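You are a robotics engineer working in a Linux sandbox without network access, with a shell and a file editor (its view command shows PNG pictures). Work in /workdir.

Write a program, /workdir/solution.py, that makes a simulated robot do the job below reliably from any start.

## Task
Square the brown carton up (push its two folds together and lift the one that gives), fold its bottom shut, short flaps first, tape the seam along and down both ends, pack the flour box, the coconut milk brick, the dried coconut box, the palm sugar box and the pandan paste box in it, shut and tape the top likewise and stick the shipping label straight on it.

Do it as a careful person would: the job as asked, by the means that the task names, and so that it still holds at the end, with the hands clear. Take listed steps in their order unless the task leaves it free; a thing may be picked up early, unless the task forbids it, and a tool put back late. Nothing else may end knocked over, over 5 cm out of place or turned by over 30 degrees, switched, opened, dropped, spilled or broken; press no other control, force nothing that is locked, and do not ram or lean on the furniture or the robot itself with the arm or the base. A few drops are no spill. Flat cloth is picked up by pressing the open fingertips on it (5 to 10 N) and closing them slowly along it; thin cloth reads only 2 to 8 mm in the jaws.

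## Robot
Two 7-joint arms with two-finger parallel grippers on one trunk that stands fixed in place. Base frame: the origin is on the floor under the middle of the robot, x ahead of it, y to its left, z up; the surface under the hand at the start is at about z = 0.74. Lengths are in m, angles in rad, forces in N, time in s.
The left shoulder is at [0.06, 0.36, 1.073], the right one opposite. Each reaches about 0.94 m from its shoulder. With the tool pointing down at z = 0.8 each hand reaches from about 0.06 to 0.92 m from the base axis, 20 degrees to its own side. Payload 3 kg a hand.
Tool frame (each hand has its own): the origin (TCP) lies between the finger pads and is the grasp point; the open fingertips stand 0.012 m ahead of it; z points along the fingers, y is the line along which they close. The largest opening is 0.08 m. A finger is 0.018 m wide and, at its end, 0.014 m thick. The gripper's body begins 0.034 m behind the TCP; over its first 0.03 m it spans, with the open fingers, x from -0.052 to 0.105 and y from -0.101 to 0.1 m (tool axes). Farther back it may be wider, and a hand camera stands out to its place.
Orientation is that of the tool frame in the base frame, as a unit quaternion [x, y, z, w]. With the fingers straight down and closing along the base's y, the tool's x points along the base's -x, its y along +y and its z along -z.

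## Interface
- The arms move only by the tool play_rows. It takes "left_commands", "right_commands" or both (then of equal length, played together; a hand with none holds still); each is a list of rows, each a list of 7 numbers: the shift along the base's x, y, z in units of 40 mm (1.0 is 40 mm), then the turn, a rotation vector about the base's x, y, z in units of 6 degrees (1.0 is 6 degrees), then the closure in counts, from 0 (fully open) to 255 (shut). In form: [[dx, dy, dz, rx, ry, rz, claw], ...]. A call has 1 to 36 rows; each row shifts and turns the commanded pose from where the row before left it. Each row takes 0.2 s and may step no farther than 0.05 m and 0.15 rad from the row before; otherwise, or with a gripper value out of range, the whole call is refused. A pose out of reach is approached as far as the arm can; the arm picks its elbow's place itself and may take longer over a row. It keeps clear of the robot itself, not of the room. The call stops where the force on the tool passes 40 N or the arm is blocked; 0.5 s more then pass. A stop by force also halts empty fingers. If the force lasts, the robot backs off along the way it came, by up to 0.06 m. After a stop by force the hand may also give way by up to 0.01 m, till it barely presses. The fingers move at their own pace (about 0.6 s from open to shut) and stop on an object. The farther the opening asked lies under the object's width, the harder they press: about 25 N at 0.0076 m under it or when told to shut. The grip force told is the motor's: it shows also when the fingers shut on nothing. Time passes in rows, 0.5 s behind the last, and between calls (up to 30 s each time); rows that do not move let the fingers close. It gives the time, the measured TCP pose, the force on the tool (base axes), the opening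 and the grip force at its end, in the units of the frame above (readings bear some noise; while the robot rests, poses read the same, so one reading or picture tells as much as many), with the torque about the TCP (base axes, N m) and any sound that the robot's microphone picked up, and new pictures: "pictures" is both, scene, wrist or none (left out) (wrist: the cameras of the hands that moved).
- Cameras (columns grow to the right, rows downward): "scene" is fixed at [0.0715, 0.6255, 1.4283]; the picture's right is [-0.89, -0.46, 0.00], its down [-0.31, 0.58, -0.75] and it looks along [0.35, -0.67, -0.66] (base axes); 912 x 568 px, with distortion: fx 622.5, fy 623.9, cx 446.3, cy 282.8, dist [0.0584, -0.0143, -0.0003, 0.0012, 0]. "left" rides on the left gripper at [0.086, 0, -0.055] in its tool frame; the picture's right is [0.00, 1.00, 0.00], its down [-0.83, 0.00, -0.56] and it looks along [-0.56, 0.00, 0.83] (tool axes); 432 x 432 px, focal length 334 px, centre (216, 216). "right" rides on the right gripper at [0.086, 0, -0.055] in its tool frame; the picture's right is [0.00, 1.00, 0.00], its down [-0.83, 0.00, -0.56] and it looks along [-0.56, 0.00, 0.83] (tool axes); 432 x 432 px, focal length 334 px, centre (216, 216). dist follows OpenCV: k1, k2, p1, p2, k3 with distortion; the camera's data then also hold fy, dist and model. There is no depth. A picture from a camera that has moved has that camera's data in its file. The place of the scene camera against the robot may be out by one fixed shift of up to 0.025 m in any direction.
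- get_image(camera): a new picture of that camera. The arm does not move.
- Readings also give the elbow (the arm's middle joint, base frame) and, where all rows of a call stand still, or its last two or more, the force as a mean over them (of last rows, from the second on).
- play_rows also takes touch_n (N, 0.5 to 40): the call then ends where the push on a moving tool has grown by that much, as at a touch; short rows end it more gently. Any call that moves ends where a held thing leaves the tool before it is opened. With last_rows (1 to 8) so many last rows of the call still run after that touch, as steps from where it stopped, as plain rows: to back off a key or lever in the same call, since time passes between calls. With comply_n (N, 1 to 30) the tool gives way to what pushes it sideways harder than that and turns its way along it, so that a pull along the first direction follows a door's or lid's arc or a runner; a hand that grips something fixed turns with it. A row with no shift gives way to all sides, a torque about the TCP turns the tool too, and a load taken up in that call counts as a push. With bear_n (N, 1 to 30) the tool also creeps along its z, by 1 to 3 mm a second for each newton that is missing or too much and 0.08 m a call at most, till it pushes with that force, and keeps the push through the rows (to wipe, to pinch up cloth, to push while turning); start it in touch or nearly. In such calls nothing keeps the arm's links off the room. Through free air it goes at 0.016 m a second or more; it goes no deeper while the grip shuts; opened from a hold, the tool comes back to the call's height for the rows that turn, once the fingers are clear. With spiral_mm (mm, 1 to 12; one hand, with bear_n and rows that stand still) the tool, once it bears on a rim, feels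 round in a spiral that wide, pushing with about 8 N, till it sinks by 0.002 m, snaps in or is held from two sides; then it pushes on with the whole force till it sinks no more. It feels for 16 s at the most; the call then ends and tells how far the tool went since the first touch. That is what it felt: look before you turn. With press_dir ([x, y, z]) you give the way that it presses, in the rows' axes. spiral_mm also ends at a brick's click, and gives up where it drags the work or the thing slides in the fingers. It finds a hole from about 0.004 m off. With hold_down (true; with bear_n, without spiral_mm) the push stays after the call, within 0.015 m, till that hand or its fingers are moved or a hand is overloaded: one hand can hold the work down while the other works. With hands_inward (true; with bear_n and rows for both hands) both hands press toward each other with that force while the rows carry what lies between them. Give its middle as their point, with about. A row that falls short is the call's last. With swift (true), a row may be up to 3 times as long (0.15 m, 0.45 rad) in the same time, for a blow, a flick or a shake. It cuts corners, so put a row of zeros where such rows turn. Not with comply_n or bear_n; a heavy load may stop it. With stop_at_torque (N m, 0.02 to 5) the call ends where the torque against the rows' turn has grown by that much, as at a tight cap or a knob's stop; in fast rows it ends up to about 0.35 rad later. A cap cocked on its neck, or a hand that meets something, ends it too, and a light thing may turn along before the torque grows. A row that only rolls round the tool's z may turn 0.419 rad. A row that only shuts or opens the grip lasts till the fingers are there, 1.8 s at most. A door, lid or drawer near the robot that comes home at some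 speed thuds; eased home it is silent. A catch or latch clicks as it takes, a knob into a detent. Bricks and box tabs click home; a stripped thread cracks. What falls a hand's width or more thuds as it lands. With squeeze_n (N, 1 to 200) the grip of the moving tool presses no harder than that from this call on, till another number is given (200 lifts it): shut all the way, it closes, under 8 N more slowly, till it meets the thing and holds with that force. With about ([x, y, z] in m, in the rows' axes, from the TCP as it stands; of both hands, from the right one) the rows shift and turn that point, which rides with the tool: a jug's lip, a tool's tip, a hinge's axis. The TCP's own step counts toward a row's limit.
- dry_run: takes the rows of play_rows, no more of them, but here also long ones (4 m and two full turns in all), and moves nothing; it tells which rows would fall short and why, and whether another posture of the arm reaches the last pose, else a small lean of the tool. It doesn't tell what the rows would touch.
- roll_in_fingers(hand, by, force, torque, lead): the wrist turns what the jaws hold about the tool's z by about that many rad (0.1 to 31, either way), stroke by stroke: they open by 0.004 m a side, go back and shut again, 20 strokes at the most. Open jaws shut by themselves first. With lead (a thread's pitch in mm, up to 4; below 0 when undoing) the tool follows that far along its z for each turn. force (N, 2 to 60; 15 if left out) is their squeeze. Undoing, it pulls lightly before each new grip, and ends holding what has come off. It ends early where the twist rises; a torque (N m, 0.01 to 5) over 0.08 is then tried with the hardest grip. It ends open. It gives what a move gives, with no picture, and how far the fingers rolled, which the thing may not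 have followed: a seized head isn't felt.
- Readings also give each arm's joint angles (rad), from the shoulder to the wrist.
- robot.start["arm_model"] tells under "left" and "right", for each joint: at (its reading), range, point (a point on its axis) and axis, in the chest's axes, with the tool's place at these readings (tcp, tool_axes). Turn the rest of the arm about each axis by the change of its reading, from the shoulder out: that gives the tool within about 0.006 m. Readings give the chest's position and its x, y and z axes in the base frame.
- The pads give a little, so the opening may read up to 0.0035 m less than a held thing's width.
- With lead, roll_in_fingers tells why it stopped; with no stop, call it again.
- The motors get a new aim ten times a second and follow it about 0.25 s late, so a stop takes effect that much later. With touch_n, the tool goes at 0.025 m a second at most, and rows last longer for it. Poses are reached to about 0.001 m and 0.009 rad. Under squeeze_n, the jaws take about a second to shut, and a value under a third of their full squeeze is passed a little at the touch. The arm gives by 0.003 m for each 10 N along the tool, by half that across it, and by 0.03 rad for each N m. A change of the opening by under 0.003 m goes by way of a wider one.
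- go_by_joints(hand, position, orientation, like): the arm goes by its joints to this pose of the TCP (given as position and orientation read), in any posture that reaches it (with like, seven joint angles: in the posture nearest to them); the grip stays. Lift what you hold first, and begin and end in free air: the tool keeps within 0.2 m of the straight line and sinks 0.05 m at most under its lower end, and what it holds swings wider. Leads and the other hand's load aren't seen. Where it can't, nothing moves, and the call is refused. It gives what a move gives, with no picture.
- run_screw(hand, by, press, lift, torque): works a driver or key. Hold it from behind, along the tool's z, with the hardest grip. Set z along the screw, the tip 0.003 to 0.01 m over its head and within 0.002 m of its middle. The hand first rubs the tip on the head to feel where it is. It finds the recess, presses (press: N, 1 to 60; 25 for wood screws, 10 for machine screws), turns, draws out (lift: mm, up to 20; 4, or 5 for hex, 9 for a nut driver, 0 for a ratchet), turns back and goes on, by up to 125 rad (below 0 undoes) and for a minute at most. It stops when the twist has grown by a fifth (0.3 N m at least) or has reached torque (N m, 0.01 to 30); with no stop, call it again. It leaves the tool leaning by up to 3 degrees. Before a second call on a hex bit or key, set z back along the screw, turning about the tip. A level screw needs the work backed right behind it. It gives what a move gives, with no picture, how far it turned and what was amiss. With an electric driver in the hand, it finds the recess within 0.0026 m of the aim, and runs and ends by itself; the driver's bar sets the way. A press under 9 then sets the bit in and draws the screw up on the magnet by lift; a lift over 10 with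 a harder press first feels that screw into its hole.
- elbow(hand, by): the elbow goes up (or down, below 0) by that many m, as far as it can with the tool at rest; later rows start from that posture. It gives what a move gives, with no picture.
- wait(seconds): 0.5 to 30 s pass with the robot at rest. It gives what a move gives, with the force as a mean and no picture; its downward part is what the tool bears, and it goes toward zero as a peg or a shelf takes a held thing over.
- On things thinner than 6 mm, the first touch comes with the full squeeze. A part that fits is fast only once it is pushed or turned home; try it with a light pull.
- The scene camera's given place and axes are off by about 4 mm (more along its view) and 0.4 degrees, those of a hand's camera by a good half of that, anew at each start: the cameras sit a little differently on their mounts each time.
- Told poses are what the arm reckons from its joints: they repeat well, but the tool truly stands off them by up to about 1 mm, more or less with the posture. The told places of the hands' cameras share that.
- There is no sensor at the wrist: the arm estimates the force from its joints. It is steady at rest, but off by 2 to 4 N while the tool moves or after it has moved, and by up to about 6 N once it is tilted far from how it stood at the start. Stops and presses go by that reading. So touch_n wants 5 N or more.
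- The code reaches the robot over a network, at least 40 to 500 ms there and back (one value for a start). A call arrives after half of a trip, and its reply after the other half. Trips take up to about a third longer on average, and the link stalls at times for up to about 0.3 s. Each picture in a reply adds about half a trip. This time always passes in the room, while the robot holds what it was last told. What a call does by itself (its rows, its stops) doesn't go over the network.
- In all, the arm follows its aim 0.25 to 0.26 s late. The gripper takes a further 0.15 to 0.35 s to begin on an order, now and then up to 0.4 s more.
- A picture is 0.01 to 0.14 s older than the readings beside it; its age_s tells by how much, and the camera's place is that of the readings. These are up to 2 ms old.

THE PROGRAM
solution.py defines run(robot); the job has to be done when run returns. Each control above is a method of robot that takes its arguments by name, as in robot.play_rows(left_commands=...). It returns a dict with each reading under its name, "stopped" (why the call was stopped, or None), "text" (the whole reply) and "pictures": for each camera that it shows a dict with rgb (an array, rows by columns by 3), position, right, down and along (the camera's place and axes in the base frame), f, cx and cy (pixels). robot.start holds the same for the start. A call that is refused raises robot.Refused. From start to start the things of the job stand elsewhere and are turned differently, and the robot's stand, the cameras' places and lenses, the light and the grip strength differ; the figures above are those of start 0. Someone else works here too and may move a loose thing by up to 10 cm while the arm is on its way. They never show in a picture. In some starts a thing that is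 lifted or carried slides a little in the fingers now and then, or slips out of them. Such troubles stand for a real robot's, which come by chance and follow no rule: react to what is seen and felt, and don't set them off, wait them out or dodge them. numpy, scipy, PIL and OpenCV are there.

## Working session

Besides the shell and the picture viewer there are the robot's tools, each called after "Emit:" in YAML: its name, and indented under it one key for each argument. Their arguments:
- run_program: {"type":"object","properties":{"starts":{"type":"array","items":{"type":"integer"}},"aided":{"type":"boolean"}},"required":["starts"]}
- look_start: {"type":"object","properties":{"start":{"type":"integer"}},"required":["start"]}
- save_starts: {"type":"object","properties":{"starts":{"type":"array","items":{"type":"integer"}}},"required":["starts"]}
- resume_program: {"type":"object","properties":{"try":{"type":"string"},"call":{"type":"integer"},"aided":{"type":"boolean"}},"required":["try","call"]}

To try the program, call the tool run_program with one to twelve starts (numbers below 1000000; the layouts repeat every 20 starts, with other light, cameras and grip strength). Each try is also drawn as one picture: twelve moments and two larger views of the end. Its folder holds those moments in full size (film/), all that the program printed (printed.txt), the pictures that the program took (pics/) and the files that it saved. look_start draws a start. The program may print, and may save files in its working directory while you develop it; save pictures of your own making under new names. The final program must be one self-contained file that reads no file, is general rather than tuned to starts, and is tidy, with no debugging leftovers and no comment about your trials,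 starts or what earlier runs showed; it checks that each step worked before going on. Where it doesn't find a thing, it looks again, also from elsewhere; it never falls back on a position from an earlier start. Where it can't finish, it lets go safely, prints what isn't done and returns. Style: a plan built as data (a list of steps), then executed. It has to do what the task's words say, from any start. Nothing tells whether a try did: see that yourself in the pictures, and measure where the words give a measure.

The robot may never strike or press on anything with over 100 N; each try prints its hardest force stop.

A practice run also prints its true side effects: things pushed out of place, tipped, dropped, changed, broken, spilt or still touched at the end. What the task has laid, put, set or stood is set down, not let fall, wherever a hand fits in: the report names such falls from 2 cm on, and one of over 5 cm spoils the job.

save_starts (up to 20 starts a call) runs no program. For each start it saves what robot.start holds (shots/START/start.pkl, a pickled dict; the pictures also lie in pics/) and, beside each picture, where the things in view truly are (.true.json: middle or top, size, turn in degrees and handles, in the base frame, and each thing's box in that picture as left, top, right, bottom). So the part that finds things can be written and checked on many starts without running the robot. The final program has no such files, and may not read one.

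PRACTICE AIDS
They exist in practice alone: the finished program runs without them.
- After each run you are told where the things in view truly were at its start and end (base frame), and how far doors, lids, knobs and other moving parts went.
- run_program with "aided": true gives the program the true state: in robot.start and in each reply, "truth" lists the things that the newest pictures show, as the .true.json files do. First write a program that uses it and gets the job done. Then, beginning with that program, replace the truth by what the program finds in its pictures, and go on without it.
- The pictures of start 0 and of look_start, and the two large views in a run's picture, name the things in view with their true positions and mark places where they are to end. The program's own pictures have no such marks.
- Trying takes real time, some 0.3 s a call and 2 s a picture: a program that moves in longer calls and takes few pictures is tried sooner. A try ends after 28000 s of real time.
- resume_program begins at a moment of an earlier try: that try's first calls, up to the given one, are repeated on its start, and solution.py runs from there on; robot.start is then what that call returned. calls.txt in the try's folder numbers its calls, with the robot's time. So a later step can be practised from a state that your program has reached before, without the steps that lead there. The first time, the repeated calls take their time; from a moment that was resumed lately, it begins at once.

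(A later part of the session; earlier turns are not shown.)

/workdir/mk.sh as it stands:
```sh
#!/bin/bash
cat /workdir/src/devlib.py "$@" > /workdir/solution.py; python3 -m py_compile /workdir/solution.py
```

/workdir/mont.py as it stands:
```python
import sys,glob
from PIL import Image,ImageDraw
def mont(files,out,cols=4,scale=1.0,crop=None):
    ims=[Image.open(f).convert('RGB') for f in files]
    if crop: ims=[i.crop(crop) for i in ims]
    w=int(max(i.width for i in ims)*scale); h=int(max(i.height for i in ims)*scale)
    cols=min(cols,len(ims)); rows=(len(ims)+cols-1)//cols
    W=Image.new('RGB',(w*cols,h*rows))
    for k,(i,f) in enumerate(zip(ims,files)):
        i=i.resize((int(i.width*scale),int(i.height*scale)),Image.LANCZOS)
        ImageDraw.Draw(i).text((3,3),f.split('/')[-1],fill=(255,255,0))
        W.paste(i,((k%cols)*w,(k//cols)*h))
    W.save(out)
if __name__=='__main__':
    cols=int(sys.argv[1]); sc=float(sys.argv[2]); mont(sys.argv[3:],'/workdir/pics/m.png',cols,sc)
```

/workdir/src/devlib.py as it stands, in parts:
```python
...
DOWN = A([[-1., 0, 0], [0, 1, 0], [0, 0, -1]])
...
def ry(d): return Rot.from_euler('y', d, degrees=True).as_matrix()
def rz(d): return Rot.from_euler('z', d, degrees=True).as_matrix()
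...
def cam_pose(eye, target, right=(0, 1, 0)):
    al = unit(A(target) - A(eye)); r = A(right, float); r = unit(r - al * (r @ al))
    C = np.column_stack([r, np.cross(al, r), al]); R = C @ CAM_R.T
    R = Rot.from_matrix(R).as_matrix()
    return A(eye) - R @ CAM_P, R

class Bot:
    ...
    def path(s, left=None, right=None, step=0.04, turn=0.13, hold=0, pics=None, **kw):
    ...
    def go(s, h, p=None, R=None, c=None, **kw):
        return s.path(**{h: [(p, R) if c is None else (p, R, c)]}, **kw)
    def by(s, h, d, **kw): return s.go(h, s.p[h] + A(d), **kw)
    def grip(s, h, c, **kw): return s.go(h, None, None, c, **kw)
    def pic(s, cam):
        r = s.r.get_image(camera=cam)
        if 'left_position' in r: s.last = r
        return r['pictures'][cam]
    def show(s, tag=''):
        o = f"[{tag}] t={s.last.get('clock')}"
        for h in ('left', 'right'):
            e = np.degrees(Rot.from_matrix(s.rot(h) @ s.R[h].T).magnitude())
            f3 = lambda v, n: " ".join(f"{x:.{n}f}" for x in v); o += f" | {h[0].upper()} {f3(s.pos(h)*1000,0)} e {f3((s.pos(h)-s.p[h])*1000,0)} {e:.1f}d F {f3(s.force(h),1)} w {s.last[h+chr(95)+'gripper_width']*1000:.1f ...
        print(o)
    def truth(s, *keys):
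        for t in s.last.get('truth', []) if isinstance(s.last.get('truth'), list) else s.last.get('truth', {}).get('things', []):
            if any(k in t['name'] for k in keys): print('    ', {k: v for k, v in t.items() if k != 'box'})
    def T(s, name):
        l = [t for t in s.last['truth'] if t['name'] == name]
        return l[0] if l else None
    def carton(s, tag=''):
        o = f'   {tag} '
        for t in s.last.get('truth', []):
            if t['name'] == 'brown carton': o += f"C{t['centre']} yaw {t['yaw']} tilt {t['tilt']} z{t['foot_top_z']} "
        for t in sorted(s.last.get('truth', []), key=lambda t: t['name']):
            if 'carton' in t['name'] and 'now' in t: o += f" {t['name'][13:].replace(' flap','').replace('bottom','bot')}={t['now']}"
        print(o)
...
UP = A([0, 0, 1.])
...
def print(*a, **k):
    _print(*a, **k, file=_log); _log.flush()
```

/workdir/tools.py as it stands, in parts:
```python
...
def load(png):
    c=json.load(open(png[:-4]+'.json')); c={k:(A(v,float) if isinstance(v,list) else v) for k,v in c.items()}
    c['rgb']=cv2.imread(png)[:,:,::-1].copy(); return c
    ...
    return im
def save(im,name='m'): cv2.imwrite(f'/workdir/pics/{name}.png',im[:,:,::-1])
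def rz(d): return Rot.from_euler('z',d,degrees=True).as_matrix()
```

```bash
cd /workdir; cat > kin.py <<'E'
import pickle, numpy as np, sys
sys.path.insert(0,'/workdir')
from scipy.spatial.transform import Rotation as Rot
A=np.array
_s=pickle.load(open('/workdir/shots/4/start.pkl','rb')); M=_s['arm_model']; CH=A([0,0,1.073])
def rod(a,t):
    K=A([[0,-a[2],a[1]],[a[2],0,-a[0]],[-a[1],a[0],0]]); return np.eye(3)+np.sin(t)*K+(1-np.cos(t))*K@K
for h in M:
    for k in ('at','range','point','axis','tcp','tool_axes'): M[h][k]=A(M[h][k],float)
    M[h]['axis']/=np.linalg.norm(M[h]['axis'],axis=1)[:,None]
def fk(h,q):
    m=M[h]; R=np.eye(3); t=np.zeros(3); P=[]; X=[]
    for i in range(7):
        a=m['axis'][i]; p=m['point'][i]; P.append(R@p+t+CH); X.append(R@a)
        Ri=rod(a,q[i]-m['at'][i]); t=R@(p-Ri@p)+t; R=R@Ri
    return R@m['tcp']+t+CH, R@m['tool_axes'].T, A(P), A(X)
def ik(h,p,R,q0=None,it=60,pull=0.3):
    m=M[h]; lo,hi=m['range'].T; q=(m['at'] if q0 is None else A(q0,float)).copy(); mid=(lo+hi)/2; half=(hi-lo)/2
    for k in range(it):
        pp,RR,P,X=fk(h,q); e=np.r_[p-pp,0.3*Rot.from_matrix(R@RR.T).as_rotvec()]
        J=np.vstack([np.cross(X,pp-P).T,0.3*X.T]); Ji=J.T@np.linalg.inv(J@J.T+1e-4*np.eye(6))
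        z=(q-mid)/half; g=-pull*z**5*(k<it-8)
        dq=Ji@e+(np.eye(7)-Ji@J)@g; n=np.abs(dq).max()
        if n>0.3: dq*=0.3/n
        q=np.clip(q+dq,lo,hi)
        if n<1e-4: break
    return q, np.linalg.norm(e), np.minimum(q-lo,hi-q).min()
def track(h,poses,q0=None,start=None,n=8):
    """follow poses from the start posture; returns [(q, err, margin, elbow, wrist)]"""
    q=M[h]['at'] if q0 is None else q0; p0,R0=fk(h,q)[:2]; out=[]
    for p,R in poses:
        rv=Rot.from_matrix(R@R0.T).as_rotvec(); k=max(1,int(max(np.linalg.norm(rv)/0.3,np.linalg.norm(p-p0)/0.08)))
        for t in np.arange(1,k+1)/k: q,e,mg=ik(h,p0+(p-p0)*t,Rot.from_rotvec(rv*t).as_matrix()@R0,q,it=20)
        P=fk(h,q)[2]; out.append((q,e,mg,P[3],P[4])); p0,R0=p,R
    return out
def report(h,poses,q0=None):
    o=track(h,poses,q0)
    for (p,R),(q,e,mg,el,wr) in zip(poses,o): print(h[0],np.round(p,2),'q',np.round(q,1),'err %.3f mg %.2f'%(e,mg),'el',np.round(el,2),'wr',np.round(wr,2))
    return o[-1][0]
E
cat > geo.py <<'E'
src=open('/workdir/src/devlib.py').read().split("_log = open")[0]
exec(src)
E
cat > /tmp/t.py <<'E'
import sys; sys.path.insert(0,'/workdir')
from geo import *; from kin import *
np.set_printoptions(suppress=True,linewidth=200)
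def gunR(beta,t=A([0,1,0.])):
    # beta: tilt of head direction from straight down towards travel t
    x=-UP*np.cos(np.radians(beta))+t*np.sin(np.radians(beta)); y=-(t*np.cos(np.radians(beta))+UP*np.sin(np.radians(beta)))
    return np.column_stack([x,y,np.cross(x,y)])
print(gunR(0))
for pitch in (0,30,45):
  Rg=ry(-pitch)@DOWN
  print('pitch',pitch,Rg[:,2])
  for X in (0.42,0.56):
    poses=[]
    for y,z,b in ((-0.2,0.87,30),(-0.2,0.93,30),(0.05,0.93,0),(0.05,0.87,-30),(0.05,0.80,-30)):
        G=gunR(b); o=A([X,y,z])-G@A([0.235,-0.034,0]); poses.append((o+G@A([0.02,0,0]),G@Rg))
    report('right',[(A([0.45,-0.45,1.0]),Rg)]+poses)
E
python3 /tmp/t.py
```

```text
[[ 0. -0. -1.]
 [ 0. -1.  0.]
 [-1. -0.  0.]]
pitch 0 [ 0.  0. -1.]
r [ 0.45 -0.45  1.  ] q [-0.1 -0.4 -0.1  2.6 -0.1  0.9 -0.2] err 0.000 mg 0.40 el [ 0.03 -0.37  1.4 ] wr [ 0.36 -0.43  1.21]
r [ 0.42 -0.34  1.04] q [-0.2 -0.9  0.6  3.  -2.9  0.7  0.8] err 0.105 mg 0.00 el [-0.13 -0.27  1.32] wr [ 0.23 -0.28  1.17]
r [ 0.42 -0.34  1.1 ] q [ 0.1 -1.  -0.   3.  -2.9  0.6  0.4] err 0.062 mg 0.00 el [-0.16 -0.38  1.31] wr [ 0.22 -0.35  1.21]
r [0.42 0.02 1.14] q [-0.2 -0.7  1.2  2.5 -1.6  0.7 -0.7] err 0.000 mg 0.53 el [-0.09 -0.25  1.34] wr [ 0.21 -0.04  1.21]
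r [0.42 0.13 1.07] q [-0.7 -0.7  1.8  2.2 -1.5  0.8 -1.2] err 0.000 mg 0.82 el [-0.05 -0.16  1.31] wr [0.21 0.07 1.14]
r [0.42 0.13 1.  ] q [-0.8 -0.9  1.9  2.2 -1.4  0.7 -1.1] err 0.000 mg 0.83 el [-0.07 -0.12  1.26] wr [0.21 0.08 1.08]
r [ 0.45 -0.45  1.  ] q [-0.1 -0.4 -0.1  2.6 -0.1  0.9 -0.2] err 0.000 mg 0.40 el [ 0.03 -0.37  1.4 ] wr [ 0.36 -0.43  1.21]
r [ 0.56 -0.34  1.04] q [-0.5 -0.3  0.5  2.8 -2.9  1.   0.6] err 0.059 mg 0.00 el [ 0.07 -0.32  1.4 ] wr [ 0.35 -0.33  1.13]
r [ 0.56 -0.34  1.1 ] q [-0.3 -0.4  0.4  2.7 -2.9  0.8  0.6] err 0.064 mg 0.00 el [ 0.02 -0.32  1.39] wr [ 0.35 -0.33  1.19]
r [0.56 0.02 1.14] q [-0.2 -0.   1.   2.3 -2.1  1.  -0.7] err 0.000 mg 0.76 el [ 0.12 -0.3   1.39] wr [ 0.35 -0.04  1.21]
r [0.56 0.13 1.07] q [ 0.2  0.5  0.8  2.  -2.2  1.4 -1.4] err 0.000 mg 0.67 el [ 0.23 -0.25  1.33] wr [0.35 0.06 1.13]
r [0.56 0.13 1.  ] q [ 0.5  0.5  0.6  2.  -2.2  1.4 -1.2] err 0.000 mg 0.65 el [ 0.24 -0.22  1.31] wr [0.35 0.07 1.07]
pitch 30 [ 0.5        0.        -0.8660254]
r [ 0.45 -0.45  1.  ] q [ 0.  -0.5 -0.3  3.  -0.   0.2 -0.3] err 0.000 mg 0.06 el [-0.03 -0.39  1.39] wr [ 0.27 -0.43  1.14]
r [ 0.42 -0.34  1.04] q [ 0.1 -0.5 -0.5  3.  -0.6 -0.6 -2.5] err 0.100 mg 0.00 el [-0.01 -0.41  1.39] wr [ 0.26 -0.43  1.1 ]
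r [ 0.42 -0.34  1.1 ] q [ 0.  -0.7 -0.5  3.  -1.1 -0.5 -2.1] err 0.073 mg 0.00 el [-0.09 -0.4   1.36] wr [ 0.23 -0.45  1.15]
r [0.42 0.02 1.14] q [ 0.1 -0.5  0.8  2.5 -1.   0.5 -1.4] err 0.000 mg 0.57 el [-0.04 -0.31  1.38] wr [ 0.25 -0.07  1.26]
r [0.42 0.13 1.07] q [ 0.2  0.4  1.2  2.  -1.5  1.5 -1.5] err 0.000 mg 1.02 el [ 0.2  -0.26  1.35] wr [0.24 0.1  1.21]
r [0.42 0.13 1.  ] q [ 0.3  0.5  1.   2.  -1.6  1.5 -1.4] err 0.000 mg 1.00 el [ 0.22 -0.24  1.33] wr [0.25 0.11 1.15]
r [ 0.45 -0.45  1.  ] q [ 0.  -0.5 -0.3  3.  -0.   0.2 -0.3] err 0.000 mg 0.06 el [-0.03 -0.39  1.39] wr [ 0.27 -0.43  1.14]
r [ 0.56 -0.34  1.04] q [-0.9  0.   0.7  2.8 -0.6 -0.6 -2.4] err 0.096 mg 0.00 el [ 0.14 -0.38  1.39] wr [ 0.34 -0.42  1.05]
r [ 0.56 -0.34  1.1 ] q [-0.6 -0.2  0.3  2.7 -0.9 -0.6 -2. ] err 0.050 mg 0.00 el [ 0.1  -0.35  1.4 ] wr [ 0.36 -0.44  1.12]
r [0.56 0.02 1.14] q [-0.9 -0.7  1.4  2.3 -0.1  0.1 -2.2] err 0.000 mg 0.70 el [-0.01 -0.16  1.32] wr [ 0.36 -0.06  1.21]
r [0.56 0.13 1.07] q [-1.1 -0.9  1.8  1.9 -0.3  0.6 -2.2] err 0.000 mg 0.79 el [ 0.02 -0.09  1.25] wr [0.35 0.1  1.16]
r [0.56 0.13 1.  ] q [-1.2 -1.   1.9  1.9 -0.3  0.5 -2.1] err 0.000 mg 0.71 el [ 0.02 -0.07  1.22] wr [0.36 0.09 1.1 ]
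pitch 45 [ 0.70710678  0.         -0.70710678]
r [ 0.45 -0.45  1.  ] q [ 0.2 -0.5 -0.6  3.  -0.2 -0.3 -0.2] err 0.034 mg 0.00 el [-0.01 -0.42  1.39] wr [ 0.26 -0.44  1.1 ]
r [ 0.42 -0.34  1.04] q [ 0.5 -0.6 -1.   2.9 -1.9 -0.2 -1.5] err 0.000 mg 0.14 el [-0.04 -0.49  1.35] wr [ 0.28 -0.49  1.13]
r [ 0.42 -0.34  1.1 ] q [ 0.2 -0.6 -0.6  2.7 -2.2 -0.5 -0.9] err 0.000 mg 0.11 el [-0.04 -0.42  1.38] wr [ 0.31 -0.49  1.22]
r [0.42 0.02 1.14] q [-0.9 -0.9  1.4  1.8 -2.7 -0.6  0.5] err 0.106 mg 0.00 el [-0.02 -0.13  1.29] wr [0.32 0.06 1.35]
r [0.42 0.13 1.07] q [-1.3 -1.3  1.5  0.9 -2.6 -0.6  0.5] err 0.355 mg 0.00 el [ 0.06 -0.05  1.17] wr [0.24 0.28 1.27]
r [0.42 0.13 1.  ] q [-1.3 -1.4  1.6  1.  -2.6 -0.6  0.6] err 0.304 mg 0.00 el [ 0.06 -0.04  1.14] wr [0.27 0.29 1.19]
r [ 0.45 -0.45  1.  ] q [ 0.2 -0.5 -0.6  3.  -0.2 -0.3 -0.2] err 0.034 mg 0.00 el [-0.01 -0.42  1.39] wr [ 0.26 -0.44  1.1 ]
r [ 0.56 -0.34  1.04] q [ 1.2 -0.4 -1.4  2.7 -1.  -0.3 -2.2] err 0.000 mg 0.31 el [ 0.09 -0.5   1.37] wr [ 0.37 -0.45  1.1 ]
r [ 0.56 -0.34  1.1 ] q [ 1.1 -0.7 -1.3  2.6 -1.2  0.1 -2.1] err 0.000 mg 0.42 el [ 0.04 -0.57  1.32] wr [ 0.38 -0.46  1.16]
r [0.56 0.02 1.14] q [ 1.3 -0.  -0.6  2.1 -0.9  0.6 -1.8] err 0.000 mg 0.93 el [ 0.12 -0.32  1.39] wr [ 0.4  -0.07  1.28]
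r [0.56 0.13 1.07] q [ 1.3  0.5 -0.5  1.7 -0.8  1.1 -2. ] err 0.000 mg 1.27 el [ 0.14 -0.17  1.32] wr [0.39 0.12 1.22]
r [0.56 0.13 1.  ] q [ 1.3  0.5 -0.4  1.7 -0.9  1.  -1.9] err 0.000 mg 1.19 el [ 0.15 -0.15  1.31] wr [0.39 0.12 1.15]
```

```bash
cd /workdir; cat >> src/devlib.py <<'E'
sd = lambda a: np.sin(np.radians(a)); cd = lambda a: np.cos(np.radians(a))
ROLLER = A([0.235, -0.034, 0])
def gunR(beta, t):
    x = -UP*cd(beta) + t*sd(beta); y = -(t*cd(beta) + UP*sd(beta))
    return np.column_stack([x, y, np.cross(x, y)])
def look(b, h, eye, tgt, right=(0,1,0)):
    p, R = cam_pose(eye, tgt, right); return b.go(h, p, R, pics='wrist')
E
cat > exp/g1.py <<'E'
def run(robot):
    b = Bot(robot)
    g = b.T('red tape gun'); hp = A(g['handles'][0]); yaw = g['yaw']
    c = A(b.T('brown carton')['centre']); print(g, c)
    Rg = DOWN; pg = A([0.03,0,0])
    R = rz(yaw) @ Rg; p = hp + rz(yaw) @ pg
    b.go('right', p + [0,0,0.12], R); b.go('right', p, R, step=0.02)
    b.grip('right', 255); b.by('right', [0,0,0.25], step=0.03)
    t = A([-1.,0,0])
    def pose(q, beta):
        G = gunR(beta, t); return q - G @ ROLLER + G @ pg, G @ Rg
    q0 = A([c[0]+0.10, c[1]-0.14, 0.754+0.012])
    b.path(right=[pose(q0+UP*0.06, 0)], hold=3); b.show('above')
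    look(b, 'left', q0+[-0.05,0.2,0.09], q0+[-0.05,0,0.03], (-1,0,0)); b.truth('gun','tape')
    b.path(right=[pose(q0+UP*0.012, 0)], hold=3); b.show('near')
    b.by('right', [0,0,-0.03], step=0.002, touch_n=6); b.show('touch'); b.pic('left'); print(b.last['text'])
    b.by('right', [0,0,-0.002], step=0.002, hold=3); b.show('pre')
    for k in range(4):
        b.by('right', t*0.03, step=0.01, hold=3); b.show('roll'); b.pic('left'); b.truth('tape'); b.carton()
    b.by('right', UP*0.03, step=0.005, hold=3); b.show('up'); b.pic('left'); b.truth('tape'); b.carton()
    q = q0 + t*0.12 + UP*0.03
    for be in (20, 40, 55, 70):
        b.path(right=[pose(q, be*-1)], turn=0.05, hold=3); b.show(be); b.pic('left'); b.truth('tape'); b.carton(); print(b.last['text'][-200:])
    b.pic('scene')
E
./mk.sh exp/g1.py
```

```text
(no output)
```

Emit:
run_program:
  starts: [3]
  aided: true

```text
start 3: the program ran to its end; ended at 42 s after 29 calls; force stops 0; side effects: kit gun is still touched; picture: runs/013_start3/film.png
truly, at the start (base frame, m): brown carton middle [0.433, -0.05, 0.742], turned -90.0 degrees; flour box middle [0.314, 0.239, 0.76], turned -96.0 degrees; brown carton inside top [0.388, -0.05, 0.828], turned -90.0 degrees; coconut milk brick middle [0.622, 0.135, 0.758], turned 12.0 degrees; dried coconut box middle [0.621, -0.005, 0.759], turned -92.0 degrees; palm sugar box middle [0.613, -0.292, 0.757], turned 107.0 degrees; pandan paste box middle [0.458, 0.262, 0.757], turned -138.0 degrees; shipping label middle [0.553, 0.24, 0.815], turned -90.0 degrees; carton leaflet middle [0.782, -0.135, 0.873], turned -90.0 degrees; brown carton back top flap middle [0.527, -0.22, 0.752], turned to 0.0 degrees (shut 90.0, open 0.0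); label feeder middle [0.579, 0.24, 0.777], turned -90.0 degrees; brown carton back wall middle [0.433, -0.22, 0.752], turned to 178.0 degrees (shut 90.0, open 0.0); brown carton front top flap middle [0.527, -0.05, 0.742], turned to 0.0 degrees (shut 90.0, open 0.0); wooden pusher middle [0.453, 0.375, 0.781], turned -90.0 degrees; brown carton left top flap middle [0.523, -0.015, 0.749], turned to 0.0 degrees (shut 90.0, open 0.0); red tape gun middle [0.462, -0.476, 0.769], turned 10.0 degrees
truly, at the end (base frame, m): brown carton middle [0.433, -0.05, 0.742], turned -90.0 degrees; flour box middle [0.314, 0.239, 0.76], turned -96.0 degrees; brown carton inside top [0.388, -0.05, 0.828], turned -90.0 degrees; coconut milk brick middle [0.622, 0.135, 0.758], turned 12.0 degrees; dried coconut box middle [0.621, -0.005, 0.759], turned -92.0 degrees; palm sugar box middle [0.613, -0.292, 0.757], turned 107.0 degrees; pandan paste box middle [0.458, 0.262, 0.757], turned -138.0 degrees; shipping label middle [0.553, 0.24, 0.815], turned -90.0 degrees; red tape gun middle [0.324, -0.189, 0.901], turned 0.0 degrees; brown carton left top flap middle [0.523, -0.015, 0.749], turned to 0.0 degrees (shut 90.0, open 0.0); brown carton left wall middle [0.433, -0.015, 0.749], turned to 2.0 degrees (shut 90.0, open 0.0); brown carton front top flap middle [0.527, -0.05, 0.742], turned to 0.0 degrees (shut 90.0, open 0.0); brown carton back bottom flap middle [0.339, -0.22, 0.752], turned to 0.0 degrees (shut 90.0, open 0.0); brown carton left bottom flap middle [0.343, -0.015, 0.749], turned to 0.0 degrees (shut 90.0, open 0.0); brown carton front bottom flap middle [0.339, -0.05, 0.742], turned to -0.0 degrees (shut 90.0, open 0.0); brown carton back wall middle [0.433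, -0.22, 0.752], turned to 178.0 degrees (shut 90.0, open 0.0)
truly, parts that move: brown carton back top flap turns from 90 (shut) to 0 (open) degrees: 0 at the start, 0 to 0.4 on the way, 0.3 at the end; brown carton back wall turns from 90 (shut) to 0 (open) degrees: 178 at the start, 178 to 178 on the way, 178 at the end; brown carton front top flap turns from 90 (shut) to 0 (open) degrees: 0 at the start, 0 to 0 on the way, 0 at the end; brown carton left top flap turns from 90 (shut) to 0 (open) degrees: 0 at the start, 0 to 0 on the way, 0 at the end; brown carton back bottom flap turns from 90 (shut) to 0 (open) degrees: 0 at the start, 0 to 0 on the way, 0 at the end; brown carton left wall turns from 90 (shut) to 0 (open) degrees: 2 at the start, 2 to 2 on the way, 2 at the end; brown carton left bottom flap turns from 90 (shut) to 0 (open) degrees: 0 at the start, 0 to 0 on the way, 0 at the end; brown carton front bottom flap turns from 90 (shut) to 0 (open) degrees: 0 at the start, 0 to 0 on the way, -0 at the end
```

```bash
cd /workdir; ./lg 260; ls runs/013*/pics | grep png | tr '\n' ' '
```

```text
{'name': 'red tape gun', 'centre': [0.462, -0.476, 0.769], 'size': [0.307, 0.125, 0.058], 'yaw': 10.0, 'tilt': 0, 'foot_top_z': [0.74, 0.798], 'handles': [[0.373, -0.509, 0.769]]} [ 0.433 -0.05   0.742]
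[above] t=12.7 | L 516 241 1072 e 0 0 0 0.0d F -0.6 -0.7 0.9 w 80.0 | R 568 -190 1031 e 1 0 0 0.2d F 2.5 2.6 -3.5 w 21.9
STOPPED stopped in row 16 (left hand): the arm was blocked (hand on something outside)
     {'name': 'red tape gun', 'centre': [0.585, -0.189, 0.967], 'size': [0.307, 0.125, 0.058], 'yaw': 89.0, 'tilt': 90, 'foot_top_z': [0.813, 1.12], 'handles': [[0.567, -0.19, 1.06]]}
[near] t=18.8 | L 492 -7 864 e 0 0 0 0.1d F 1.2 -0.3 -2.2 w 80.0 | R 568 -190 984 e 1 -0 1 0.0d F 1.2 2.4 -3.2 w 21.9
STOPPED stopped in row 9 (right hand): the force on the tool changed by as much as was asked
[touch] t=21.1 | L 492 -7 864 e 0 0 0 0.1d F 1.3 -0.6 -1.7 w 80.0 | R 568 -190 971 e 0 0 0 0.0d F 1.0 2.5 -2.8 w 21.9
clock: 21.1
left_position: [0.4916, -0.0068, 0.8639]
left_orientation: [-0.36, 0.62, -0.494, -0.491]
left_ft_force: [1.3, -0.6, -1.7]
left_moment: [-0.23, 0.43, -0.02]
left_gripper_width: 0.08
left_finger_force: 0.1
left_joint angles: [0.08, 0.67, 0.276, 2.103, 1.534, 1.37, 0.124]
left_elbow: [0.316, 0.3169, 1.271]
right_position: [0.5679, -0.1903, 0.9706]
right_orientation: [0.5, 0.5, 0.5, -0.5]
right_ft_force: [1.0, 2.5, -2.8]
right_moment: [-0.34, 0.12, 0.17]
right_gripper_width: 0.0219
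right_finger_force: 33.1
right_joint angles: [-0.005, 0.391, -0.079, 2.213, 1.518, 1.634, 0.536]
right_elbow: [0.256, -0.3681, 1.3341]
right joints allow a turn about the tool's z of: [1.396, -4.014]
chest position: [-0.0001, 0.0, 1.0731]
chest axes: [[1.0, 0.0, 0.0], [0.0, 1.0, 0.0], [0.0, 0.0, 1.0]]
stops so far: 1
stopped in row 9 (right hand): the force on the tool changed by as much as was asked
[pre] t=22.5 | L 492 -7 864 e -0 0 0 0.0d F 1.8 -0.7 -2.2 w 80.0 | R 568 -190 970 e -0 0 2 0.0d F 2.0 2.6 2.5 w 21.9
[roll] t=24.3 | L 492 -7 864 e -0 0 0 0.0d F 1.6 0.1 -2.0 w 80.0 | R 538 -190 970 e 0 1 2 0.0d F 2.8 2.5 2.6 w 21.9
     {'name': 'red tape gun', 'centre': [0.555, -0.189, 0.906], 'size': [0.307, 0.125, 0.058], 'yaw': 100.0, 'tilt': 90, 'foot_top_z': [0.752, 1.06], 'handles': [[0.538, -0.189, 1.0]]}
    C[0.433, -0.05, 0.744] yaw -90.0 tilt 1 z[0.74, 0.747]  back top=0.4 back wall=178.0 left wall=2.0
[roll] t=26.2 | L 492 -7 864 e -0 0 0 0.0d F 1.9 -0.1 -1.4 w 80.0 | R 508 -190 971 e 0 0 2 0.0d F 2.5 2.8 7.2 w 21.9
     {'name': 'red tape gun', 'centre': [0.525, -0.189, 0.906], 'size': [0.307, 0.125, 0.058], 'yaw': 98.0, 'tilt': 91, 'foot_top_z': [0.752, 1.06], 'handles': [[0.508, -0.19, 1.0]]}
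    C[0.433, -0.05, 0.744] yaw -90.0 tilt 1 z[0.74, 0.749]  back top=0.3 back wall=178.0 left wall=2.0
[roll] t=28.0 | L 492 -7 864 e -0 0 0 0.0d F 2.4 -1.0 -1.9 w 80.0 | R 478 -190 970 e 0 1 2 0.2d F 3.0 4.3 7.4 w 21.9
     {'name': 'red tape gun', 'centre': [0.495, -0.189, 0.906], 'size': [0.307, 0.125, 0.058], 'yaw': 102.0, 'tilt': 91, 'foot_top_z': [0.752, 1.06], 'handles': [[0.478, -0.189, 1.0]]}
    C[0.433, -0.05, 0.744] yaw -90.0 tilt 1 z[0.74, 0.749]  back top=0.3 back wall=178.0 left wall=2.0
[roll] t=29.9 | L 492 -7 864 e -0 0 0 0.0d F 2.1 -1.1 -1.8 w 80.0 | R 448 -190 970 e 0 1 2 0.1d F 4.0 1.9 6.4 w 21.9
     {'name': 'red tape gun', 'centre': [0.465, -0.188, 0.906], 'size': [0.307, 0.125, 0.058], 'yaw': 106.0, 'tilt': 91, 'foot_top_z': [0.752, 1.06], 'handles': [[0.448, -0.189, 1.0]]}
    C[0.433, -0.05, 0.744] yaw -90.0 tilt 1 z[0.74, 0.749]  back top=0.3 back wall=178.0 left wall=2.0
[up] t=32.3 | L 492 -7 864 e 0 0 0 0.1d F 1.5 -1.4 -1.6 w 80.0 | R 448 -190 998 e -0 1 -0 0.2d F 3.2 2.6 -5.1 w 21.9
     {'name': 'red tape gun', 'centre': [0.465, -0.189, 0.934], 'size': [0.307, 0.125, 0.058], 'yaw': 90.0, 'tilt': 90, 'foot_top_z': [0.78, 1.088], 'handles': [[0.447, -0.189, 1.027]]}
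    C[0.433, -0.05, 0.742] yaw -90.0 tilt 0 z[0.74, 0.743]  back top=0.3 back wall=178.0 left wall=2.0
[20] t=34.9 | L 492 -7 864 e 0 0 0 0.2d F 1.8 -1.3 -2.1 w 80.0 | R 375 -190 999 e -0 -0 -1 0.2d F 2.0 4.2 -4.5 w 21.9
     {'name': 'red tape gun', 'centre': [0.412, -0.189, 0.945], 'size': [0.307, 0.125, 0.058], 'yaw': 1.0, 'tilt': 90, 'foot_top_z': [0.779, 1.111], 'handles': [[0.364, -0.19, 1.027]]}
    C[0.433, -0.05, 0.742] yaw -90.0 tilt 0 z[0.74, 0.743]  back top=0.3 back wall=178.0 left wall=2.0
0.3699, 1.396]
right joints allow a turn about the tool's z of: [1.92, -3.665]
chest position: [0.0, 0.0, 1.0731]
chest axes: [[1.0, 0.0, -0.0001], [0.0, 1.0, 0.0], [0.0001, 0.0, 1.0]]
stops so far: 1
[40] t=37.6 | L 492 -7 864 e -0 0 0 0.1d F 1.6 -0.8 -1.5 w 80.0 | R 307 -190 975 e -0 0 -0 0.2d F 2.0 1.7 -4.9 w 21.9
     {'name': 'red tape gun', 'centre': [0.361, -0.189, 0.936], 'size': [0.307, 0.125, 0.058], 'yaw': 1.0, 'tilt': 90, 'foot_top_z': [0.778, 1.094], 'handles': [[0.288, -0.19, 0.997]]}
    C[0.433, -0.05, 0.742] yaw -90.0 tilt 0 z[0.74, 0.743]  back top=0.3 left wall=2.0
-0.3709, 1.3981]
right joints allow a turn about the tool's z of: [2.443, -3.142]
chest position: [-0.0001, 0.0, 1.0731]
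chest axes: [[1.0, 0.0, 0.0], [0.0, 1.0, 0.0], [0.0, 0.0, 1.0]]
stops so far: 1
[55] t=38.8 | L 492 -7 864 e -0 0 0 0.1d F 1.5 -0.8 -1.1 w 80.0 | R 292 -190 962 e 27 0 20 9.4d F 3.5 3.1 -3.7 w 21.9
     {'name': 'red tape gun', 'centre': [0.349, -0.189, 0.929], 'size': [0.307, 0.125, 0.058], 'yaw': 0.0, 'tilt': 90, 'foot_top_z': [0.777, 1.081], 'handles': [[0.27, -0.19, 0.982]]}
    C[0.433, -0.05, 0.742] yaw -90.0 tilt 0 z[0.74, 0.743]  back top=0.3 left wall=2.0
m and 0.035 rad)
right joints allow a turn about the tool's z of: [2.618, -2.967]
chest position: [-0.0001, 0.0, 1.0731]
chest axes: [[1.0, 0.0, 0.0], [0.0, 1.0, 0.0], [0.0, 0.0, 1.0]]
stops so far: 1
[70] t=42.1 | L 492 -7 864 e 0 0 0 0.1d F 1.6 -1.1 -2.6 w 80.0 | R 260 -190 918 e 28 -0 20 9.4d F 2.6 4.3 -2.7 w 21.9
     {'name': 'red tape gun', 'centre': [0.324, -0.189, 0.901], 'size': [0.307, 0.125, 0.058], 'yaw': 0.0, 'tilt': 90, 'foot_top_z': [0.771, 1.031], 'handles': [[0.234, -0.19, 0.932]]}
    C[0.433, -0.05, 0.742] yaw -90.0 tilt 0 z[0.74, 0.743]  back wall=178.0 left wall=2.0
, -0.212, 1.341]
right joints allow a turn about the tool's z of: [2.967, -2.443]
chest position: [-0.0001, 0.0, 1.0731]
chest axes: [[1.0, 0.0, 0.0], [0.0, 1.0, 0.0], [0.0, 0.0, 1.0]]
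stops so far: 1
000_left.png 000_right.png 000_scene.png 008_left.png 012_left.png 016_left.png 018_left.png 020_left.png 023_left.png 025_left.png 028_left.png 030_left.png 032_left.png 035_left.png 036_scene.png 
```

```bash
cd /workdir; python3 mont.py 4 0.9 runs/013_start3/pics/{008,012,016,020,023,025,030,035}_left.png; tail -12 runs/013_start3/calls.txt | cut -c1-200
```

```text
18 29.9 s get_image
19 32.3 s play_rows
20 32.3 s get_image
21 34.9 s play_rows
22 35.0 s get_image
23 37.6 s play_rows
24 37.6 s get_image
25 38.8 s play_rows
26 38.8 s get_image
27 42.1 s play_rows
28 42.1 s get_image
29 42.2 s get_image
```

View /workdir/pics/m.png

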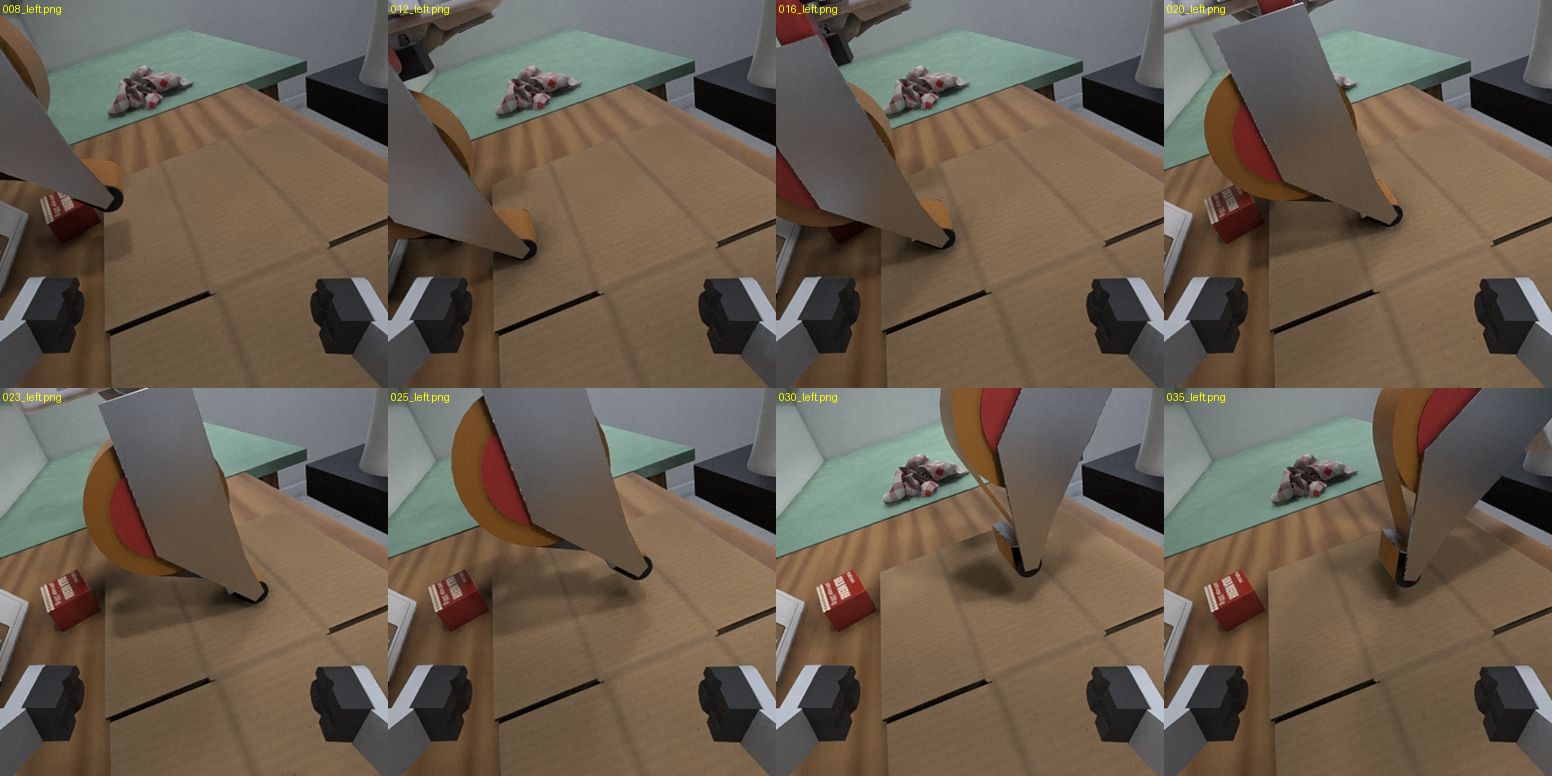

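```bash
cd /workdir; python3 - <<'E'
import cv2,numpy as np
o=[]
for n,(x,y) in (('012',(150,270)),('020',(240,230)),('025',(260,200)),('030',(270,185)),('035',(260,190))):
    im=cv2.imread(f'runs/013_start3/pics/{n}_left.png')[y-60:y+40,x-55:x+45]
    o.append(cv2.resize(np.clip(im*1.5,0,255).astype(np.uint8),None,fx=3.4,fy=3.4,interpolation=cv2.INTER_CUBIC))
cv2.imwrite('pics/m.png',np.hstack(o))
E
ls runs/ runs/00[2-4]*/pics | head -80 | tr '\n' ' '; cat exp/e1.py | head -30
```

```text
runs/: 002_start0 003_start3 004_start3 005_start3 006_start3 007_start3 008_start3 009_start3 010_start3 011_start3 012_start4 013_start3  runs/002_start0/pics: 000_left.json 000_left.png 000_right.json 000_right.png 000_scene.json 000_scene.png 001_right.json 001_right.png 002_right.json 002_right.png 003_right.json 003_right.png 005_right.json 005_right.png 006_right.json 006_right.png 008_right.json 008_right.png 009_right.json 009_right.png 011_right.json 011_right.png 012_right.json 012_right.png 013_left.json 013_left.png 015_left.json 015_left.png 016_left.json 016_left.png 017_scene.json 017_scene.png  runs/003_start3/pics: 000_left.json 000_left.png 000_right.json 000_right.png 000_scene.json 000_scene.png 002_left.json 002_left.png 003_left.json 003_left.png 007_right.json 007_right.png 008_right.json 008_right.png 010_right.json 010_right.png 011_right.json 011_right.png 011_scene.json 011_scene.png 012_right.json 012_right.png 012_scene.json 012_scene.png 013_right.json 013_right.png 013_scene.json 013_scene.png 014_left.json 014_left.png 015_left.json def run(robot):
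    b = Bot(robot)
    print(type(robot.start.get('truth')), str(robot.start.get('truth'))[:300])
    def look(h, eye, tgt, right=(0,1,0)):
        p, R = cam_pose(eye, tgt, right)
        r = b.go(h, p, R, pics='wrist'); b.show('look')
        return r
    r = look('right', [0.40,-0.05,1.10], [0.74,-0.047,0.87]); print(r['text']); print(list(r))
    look('right', [0.52,-0.15,1.03], [0.76,-0.15,0.89])
    look('right', [0.52,0.05,1.03], [0.76,0.05,0.89])
    look('right', [0.38,-0.10,1.25], [0.38,-0.10,0.74])
    look('right', [0.52,-0.385,1.08], [0.52,-0.385,0.74])
    look('right', [0.60,-0.385,0.98], [0.62,-0.385,0.74])
    look('right', [0.60,-0.55,0.93], [0.60,-0.385,0.77], (-1,0,0))
    look('right', [0.60,-0.55,1.1], [0.60,-0.385,0.77], (0,1,0))
    look('right', [0.4,-0.4,1.15], [0.60,-0.385,0.77], (0,1,0))
    look('left', [0.50,0.2,1.0], [0.65,0.25,0.81], (0,1,0))
    look('left', [0.45,0.13,0.93], [0.65,0.25,0.81], (-0.5,1,0))
    look('left', [0.40,0.25,1.2], [0.45,0.25,0.74], (0,1,0))
    b.pic('scene')
```

View /workdir/pics/m.png

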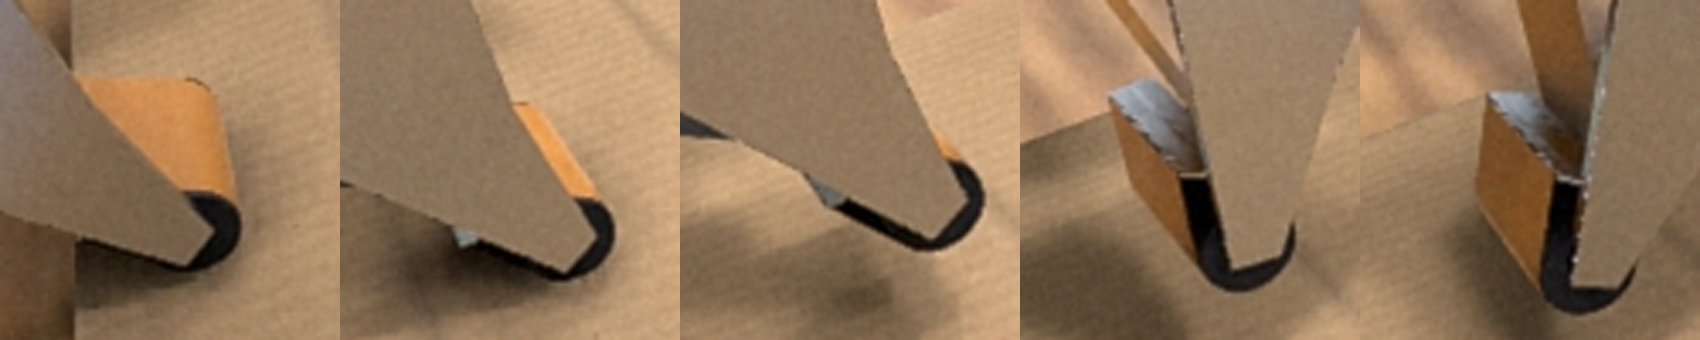

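```bash
cd /workdir; cat > exp/g2.py <<'E'
def run(robot):
    b = Bot(robot)
    g = b.T('red tape gun'); hp = A(g['handles'][0]); yaw = g['yaw']
    c = A(b.T('brown carton')['centre'])
    Rg = DOWN; pg = A([0.03,0,0])
    R = rz(yaw) @ Rg; p = hp + rz(yaw) @ pg
    b.go('right', p + [0,0,0.12], R); b.go('right', p, R, step=0.02)
    b.grip('right', 255); b.by('right', [0,0,0.25], step=0.03)
    t = A([-1.,0,0])
    def pose(q, phi):
        G = gunR(phi, t); return q - G @ ROLLER + G @ pg, G @ Rg
    q0 = A([c[0]+0.10, -0.15, 0.754+0.012])
    b.path(right=[pose(q0+UP*0.06, 0)], hold=3)
    look(b, 'left', [0.48,0.10,0.97], [0.48,-0.15,0.78], (-1,0,0))
    def trial(q, phi, pre, d=0.08):
        b.path(right=[pose(q+UP*0.05, phi), pose(q+UP*0.012, phi)], hold=3); b.show('near')
        b.by('right', [0,0,-0.04], step=0.002, touch_n=6)
        b.by('right', [0,0,-pre], step=0.002, hold=6); b.show('pre'); b.pic('left')
        b.by('right', t*d, step=0.01, hold=3); b.show('roll')
        b.by('right', UP*0.05, step=0.005, hold=3); b.show('up'); b.pic('left'); print([x['name'] for x in b.last['truth'] if 'tape' in x['name']])
    trial(q0+[-0.03,0,0], -45, 0.015)
    trial(q0, 20, 0.005)
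    trial(q0, 37, 0.008)
    trial(q0+[-0.005,0,0], 46, 0.010)
    b.pic('scene')
E
./mk.sh exp/g2.py
```

```text
(no output)
```

Emit:
run_program:
  starts: [3]
  aided: true

```text
start 3: the program ran to its end; ended at 68 s after 35 calls; force stops 1, the hardest at 40 N; side effects: kit gun is still touched; picture: runs/014_start3/film.png
truly, at the start (base frame, m): brown carton middle [0.433, -0.05, 0.742], turned -90.0 degrees; flour box middle [0.314, 0.239, 0.76], turned -96.0 degrees; brown carton inside top [0.388, -0.05, 0.828], turned -90.0 degrees; coconut milk brick middle [0.622, 0.135, 0.758], turned 12.0 degrees; dried coconut box middle [0.621, -0.005, 0.759], turned -92.0 degrees; palm sugar box middle [0.613, -0.292, 0.757], turned 107.0 degrees; pandan paste box middle [0.458, 0.262, 0.757], turned -138.0 degrees; shipping label middle [0.553, 0.24, 0.815], turned -90.0 degrees; carton leaflet middle [0.782, -0.135, 0.873], turned -90.0 degrees; brown carton back top flap middle [0.527, -0.22, 0.752], turned to 0.0 degrees (shut 90.0, open 0.0); label feeder middle [0.579, 0.24, 0.777], turned -90.0 degrees; brown carton back wall middle [0.433, -0.22, 0.752], turned to 178.0 degrees (shut 90.0, open 0.0); brown carton front top flap middle [0.527, -0.05, 0.742], turned to 0.0 degrees (shut 90.0, open 0.0); wooden pusher middle [0.453, 0.375, 0.781], turned -90.0 degrees; brown carton left top flap middle [0.523, -0.015, 0.749], turned to 0.0 degrees (shut 90.0, open 0.0); red tape gun middle [0.462, -0.476, 0.769], turned 10.0 degrees
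truly, at the end (base frame, m): brown carton middle [0.433, -0.05, 0.742], turned -90.0 degrees; flour box middle [0.314, 0.239, 0.76], turned -96.0 degrees; brown carton inside top [0.388, -0.05, 0.828], turned -90.0 degrees; coconut milk brick middle [0.622, 0.135, 0.758], turned 12.0 degrees; dried coconut box middle [0.621, -0.005, 0.759], turned -92.0 degrees; palm sugar box middle [0.613, -0.292, 0.757], turned 107.0 degrees; pandan paste box middle [0.458, 0.262, 0.757], turned -138.0 degrees; shipping label middle [0.553, 0.24, 0.815], turned -90.0 degrees; red tape gun middle [0.584, -0.148, 0.912], turned -180.0 degrees; brown carton left top flap middle [0.523, -0.015, 0.749], turned to 0.0 degrees (shut 90.0, open 0.0); brown carton left wall middle [0.433, -0.015, 0.749], turned to 2.0 degrees (shut 90.0, open 0.0); brown carton front top flap middle [0.527, -0.05, 0.742], turned to 0.1 degrees (shut 90.0, open 0.0); brown carton left bottom flap middle [0.343, -0.015, 0.749], turned to 0.0 degrees (shut 90.0, open 0.0); brown carton front bottom flap middle [0.339, -0.05, 0.742], turned to 0.0 degrees (shut 90.0, open 0.0); carton leaflet middle [0.804, -0.133, 0.873], turned -90.0 degrees; label feeder middle [0.579, 0.24, 0.777], turned -90.0 degrees
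truly, parts that move: brown carton back top flap turns from 90 (shut) to 0 (open) degrees: 0 at the start, 0 to 0.5 on the way, 0.4 at the end; brown carton back wall turns from 90 (shut) to 0 (open) degrees: 178 at the start, 178 to 178 on the way, 178 at the end; brown carton front top flap turns from 90 (shut) to 0 (open) degrees: 0 at the start, 0 to 0.1 on the way, 0.1 at the end; brown carton left top flap turns from 90 (shut) to 0 (open) degrees: 0 at the start, 0 to 0 on the way, 0 at the end; brown carton back bottom flap turns from 90 (shut) to 0 (open) degrees: 0 at the start, 0 to 0 on the way, 0 at the end; brown carton left wall turns from 90 (shut) to 0 (open) degrees: 2 at the start, 2 to 2 on the way, 2 at the end; brown carton left bottom flap turns from 90 (shut) to 0 (open) degrees: 0 at the start, 0 to 0 on the way, 0 at the end; brown carton front bottom flap turns from 90 (shut) to 0 (open) degrees: 0 at the start, 0 to 0 on the way, 0 at the end
```

```bash
cd /workdir; ./lg 260 | sed 's/| L [^|]*//'; python3 mont.py 4 0.9 $(ls runs/014*/pics/*left.png | tail -8)
```

```text
[near] t=19.2 | R 383 -151 947 e 1 -1 0 0.2d F 2.0 2.1 -4.6 w 21.9
STOPPED stopped in row 10 (right hand): the force on the tool changed by as much as was asked
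[pre] t=25.3 | R 383 -150 920 e -0 1 3 1.7d F 0.8 2.9 7.4 w 22.9
[roll] t=28.2 | R 303 -150 919 e 0 0 2 1.8d F 3.1 3.9 5.7 w 23.0
[up] t=31.3 | R 303 -150 967 e -0 1 -0 1.1d F 2.0 4.6 -3.9 w 21.9
['red tape gun']
[near] t=34.5 | R 635 -150 958 e -0 0 -1 0.9d F 0.8 3.6 -4.5 w 21.9
STOPPED stopped in row 10 (right hand): the force on the tool changed by as much as was asked
[pre] t=39.4 | R 636 -149 942 e -0 1 3 0.9d F 3.3 1.6 6.8 w 21.9
[roll] t=42.2 | R 555 -149 942 e -0 0 3 0.8d F 4.4 4.5 6.0 w 22.0
[up] t=45.4 | R 555 -150 989 e -0 0 -0 0.7d F 2.6 1.5 -6.2 w 21.9
['red tape gun']
[near] t=47.6 | R 683 -150 920 e -0 -0 -1 0.7d F 0.6 3.9 -4.3 w 21.9
STOPPED stopped in row 3 (right hand): the force on the tool changed by as much as was asked
[pre] t=51.3 | R 683 -150 913 e -0 0 2 1.3d F -1.3 1.7 4.1 w 21.9
[roll] t=54.1 | R 603 -150 911 e -0 -0 0 0.2d F 3.2 2.0 -4.0 w 21.9
[up] t=57.3 | R 603 -150 961 e -0 -1 0 0.0d F 3.4 3.6 -5.3 w 21.9
['red tape gun']
STOPPED stopped in row 5 (right hand): the force on the tool passed its limit at 40 N (the readings are from after the stop)
[near] t=58.9 | R 697 -148 928 e 0 0 0 0.0d F -0.8 3.2 -5.4 w 21.9
STOPPED stopped in row 1 (right hand): the force on the tool changed by as much as was asked
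[pre] t=62.3 | R 696 -147 926 e -1 2 6 1.5d F -5.5 3.2 9.5 w 21.9
[roll] t=65.2 | R 617 -148 920 e -0 1 0 0.5d F 2.7 3.4 -3.7 w 21.9
[up] t=68.3 | R 618 -149 970 e 0 1 0 0.5d F 1.8 3.8 -4.2 w 21.9
['red tape gun']
```

View /workdir/pics/m.png

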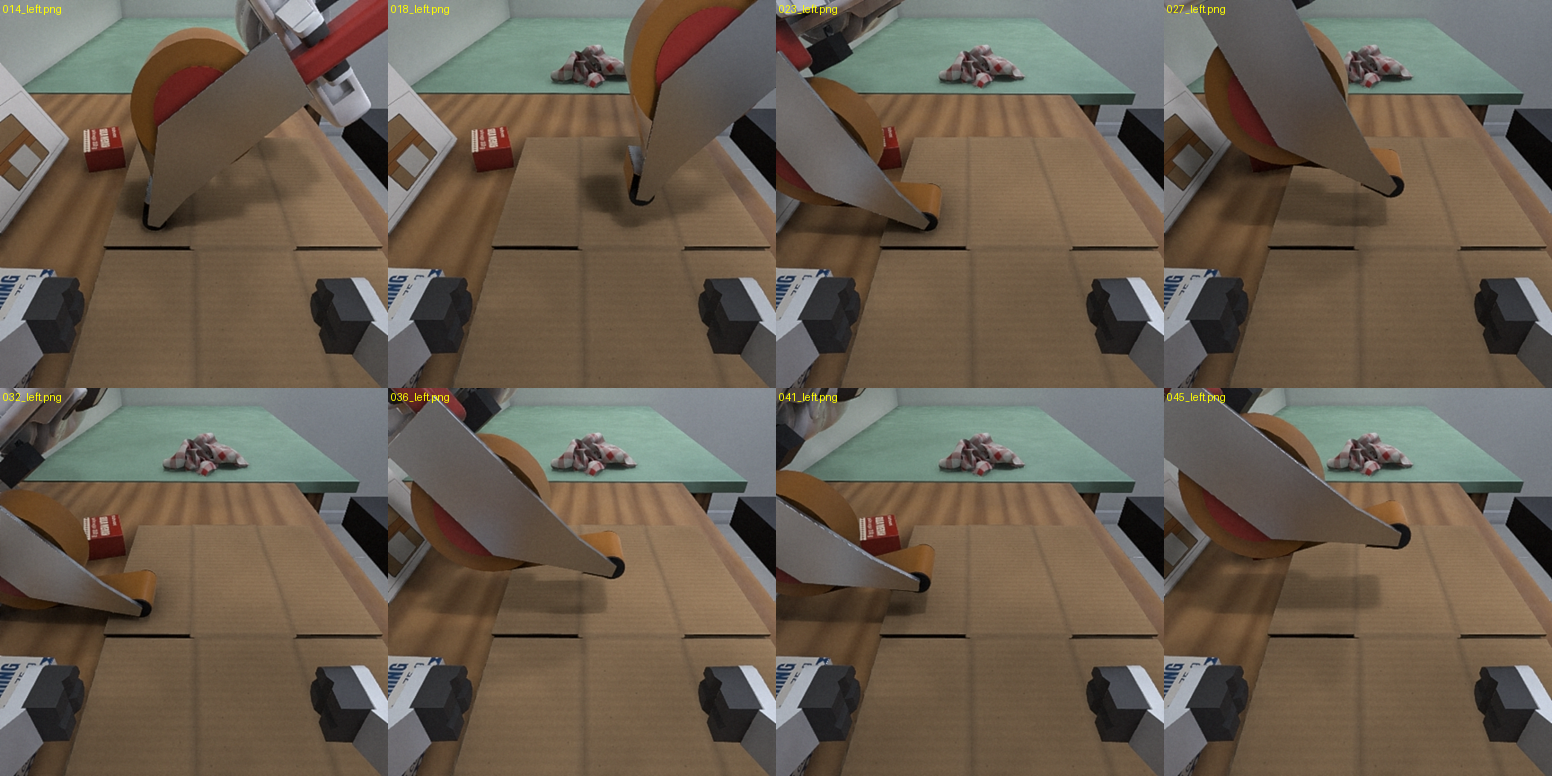

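```bash
cd /workdir; python3 mont.py 2 1.7 runs/002_start0/pics/00{2,3}_right.png
```

```text
(no output)
```

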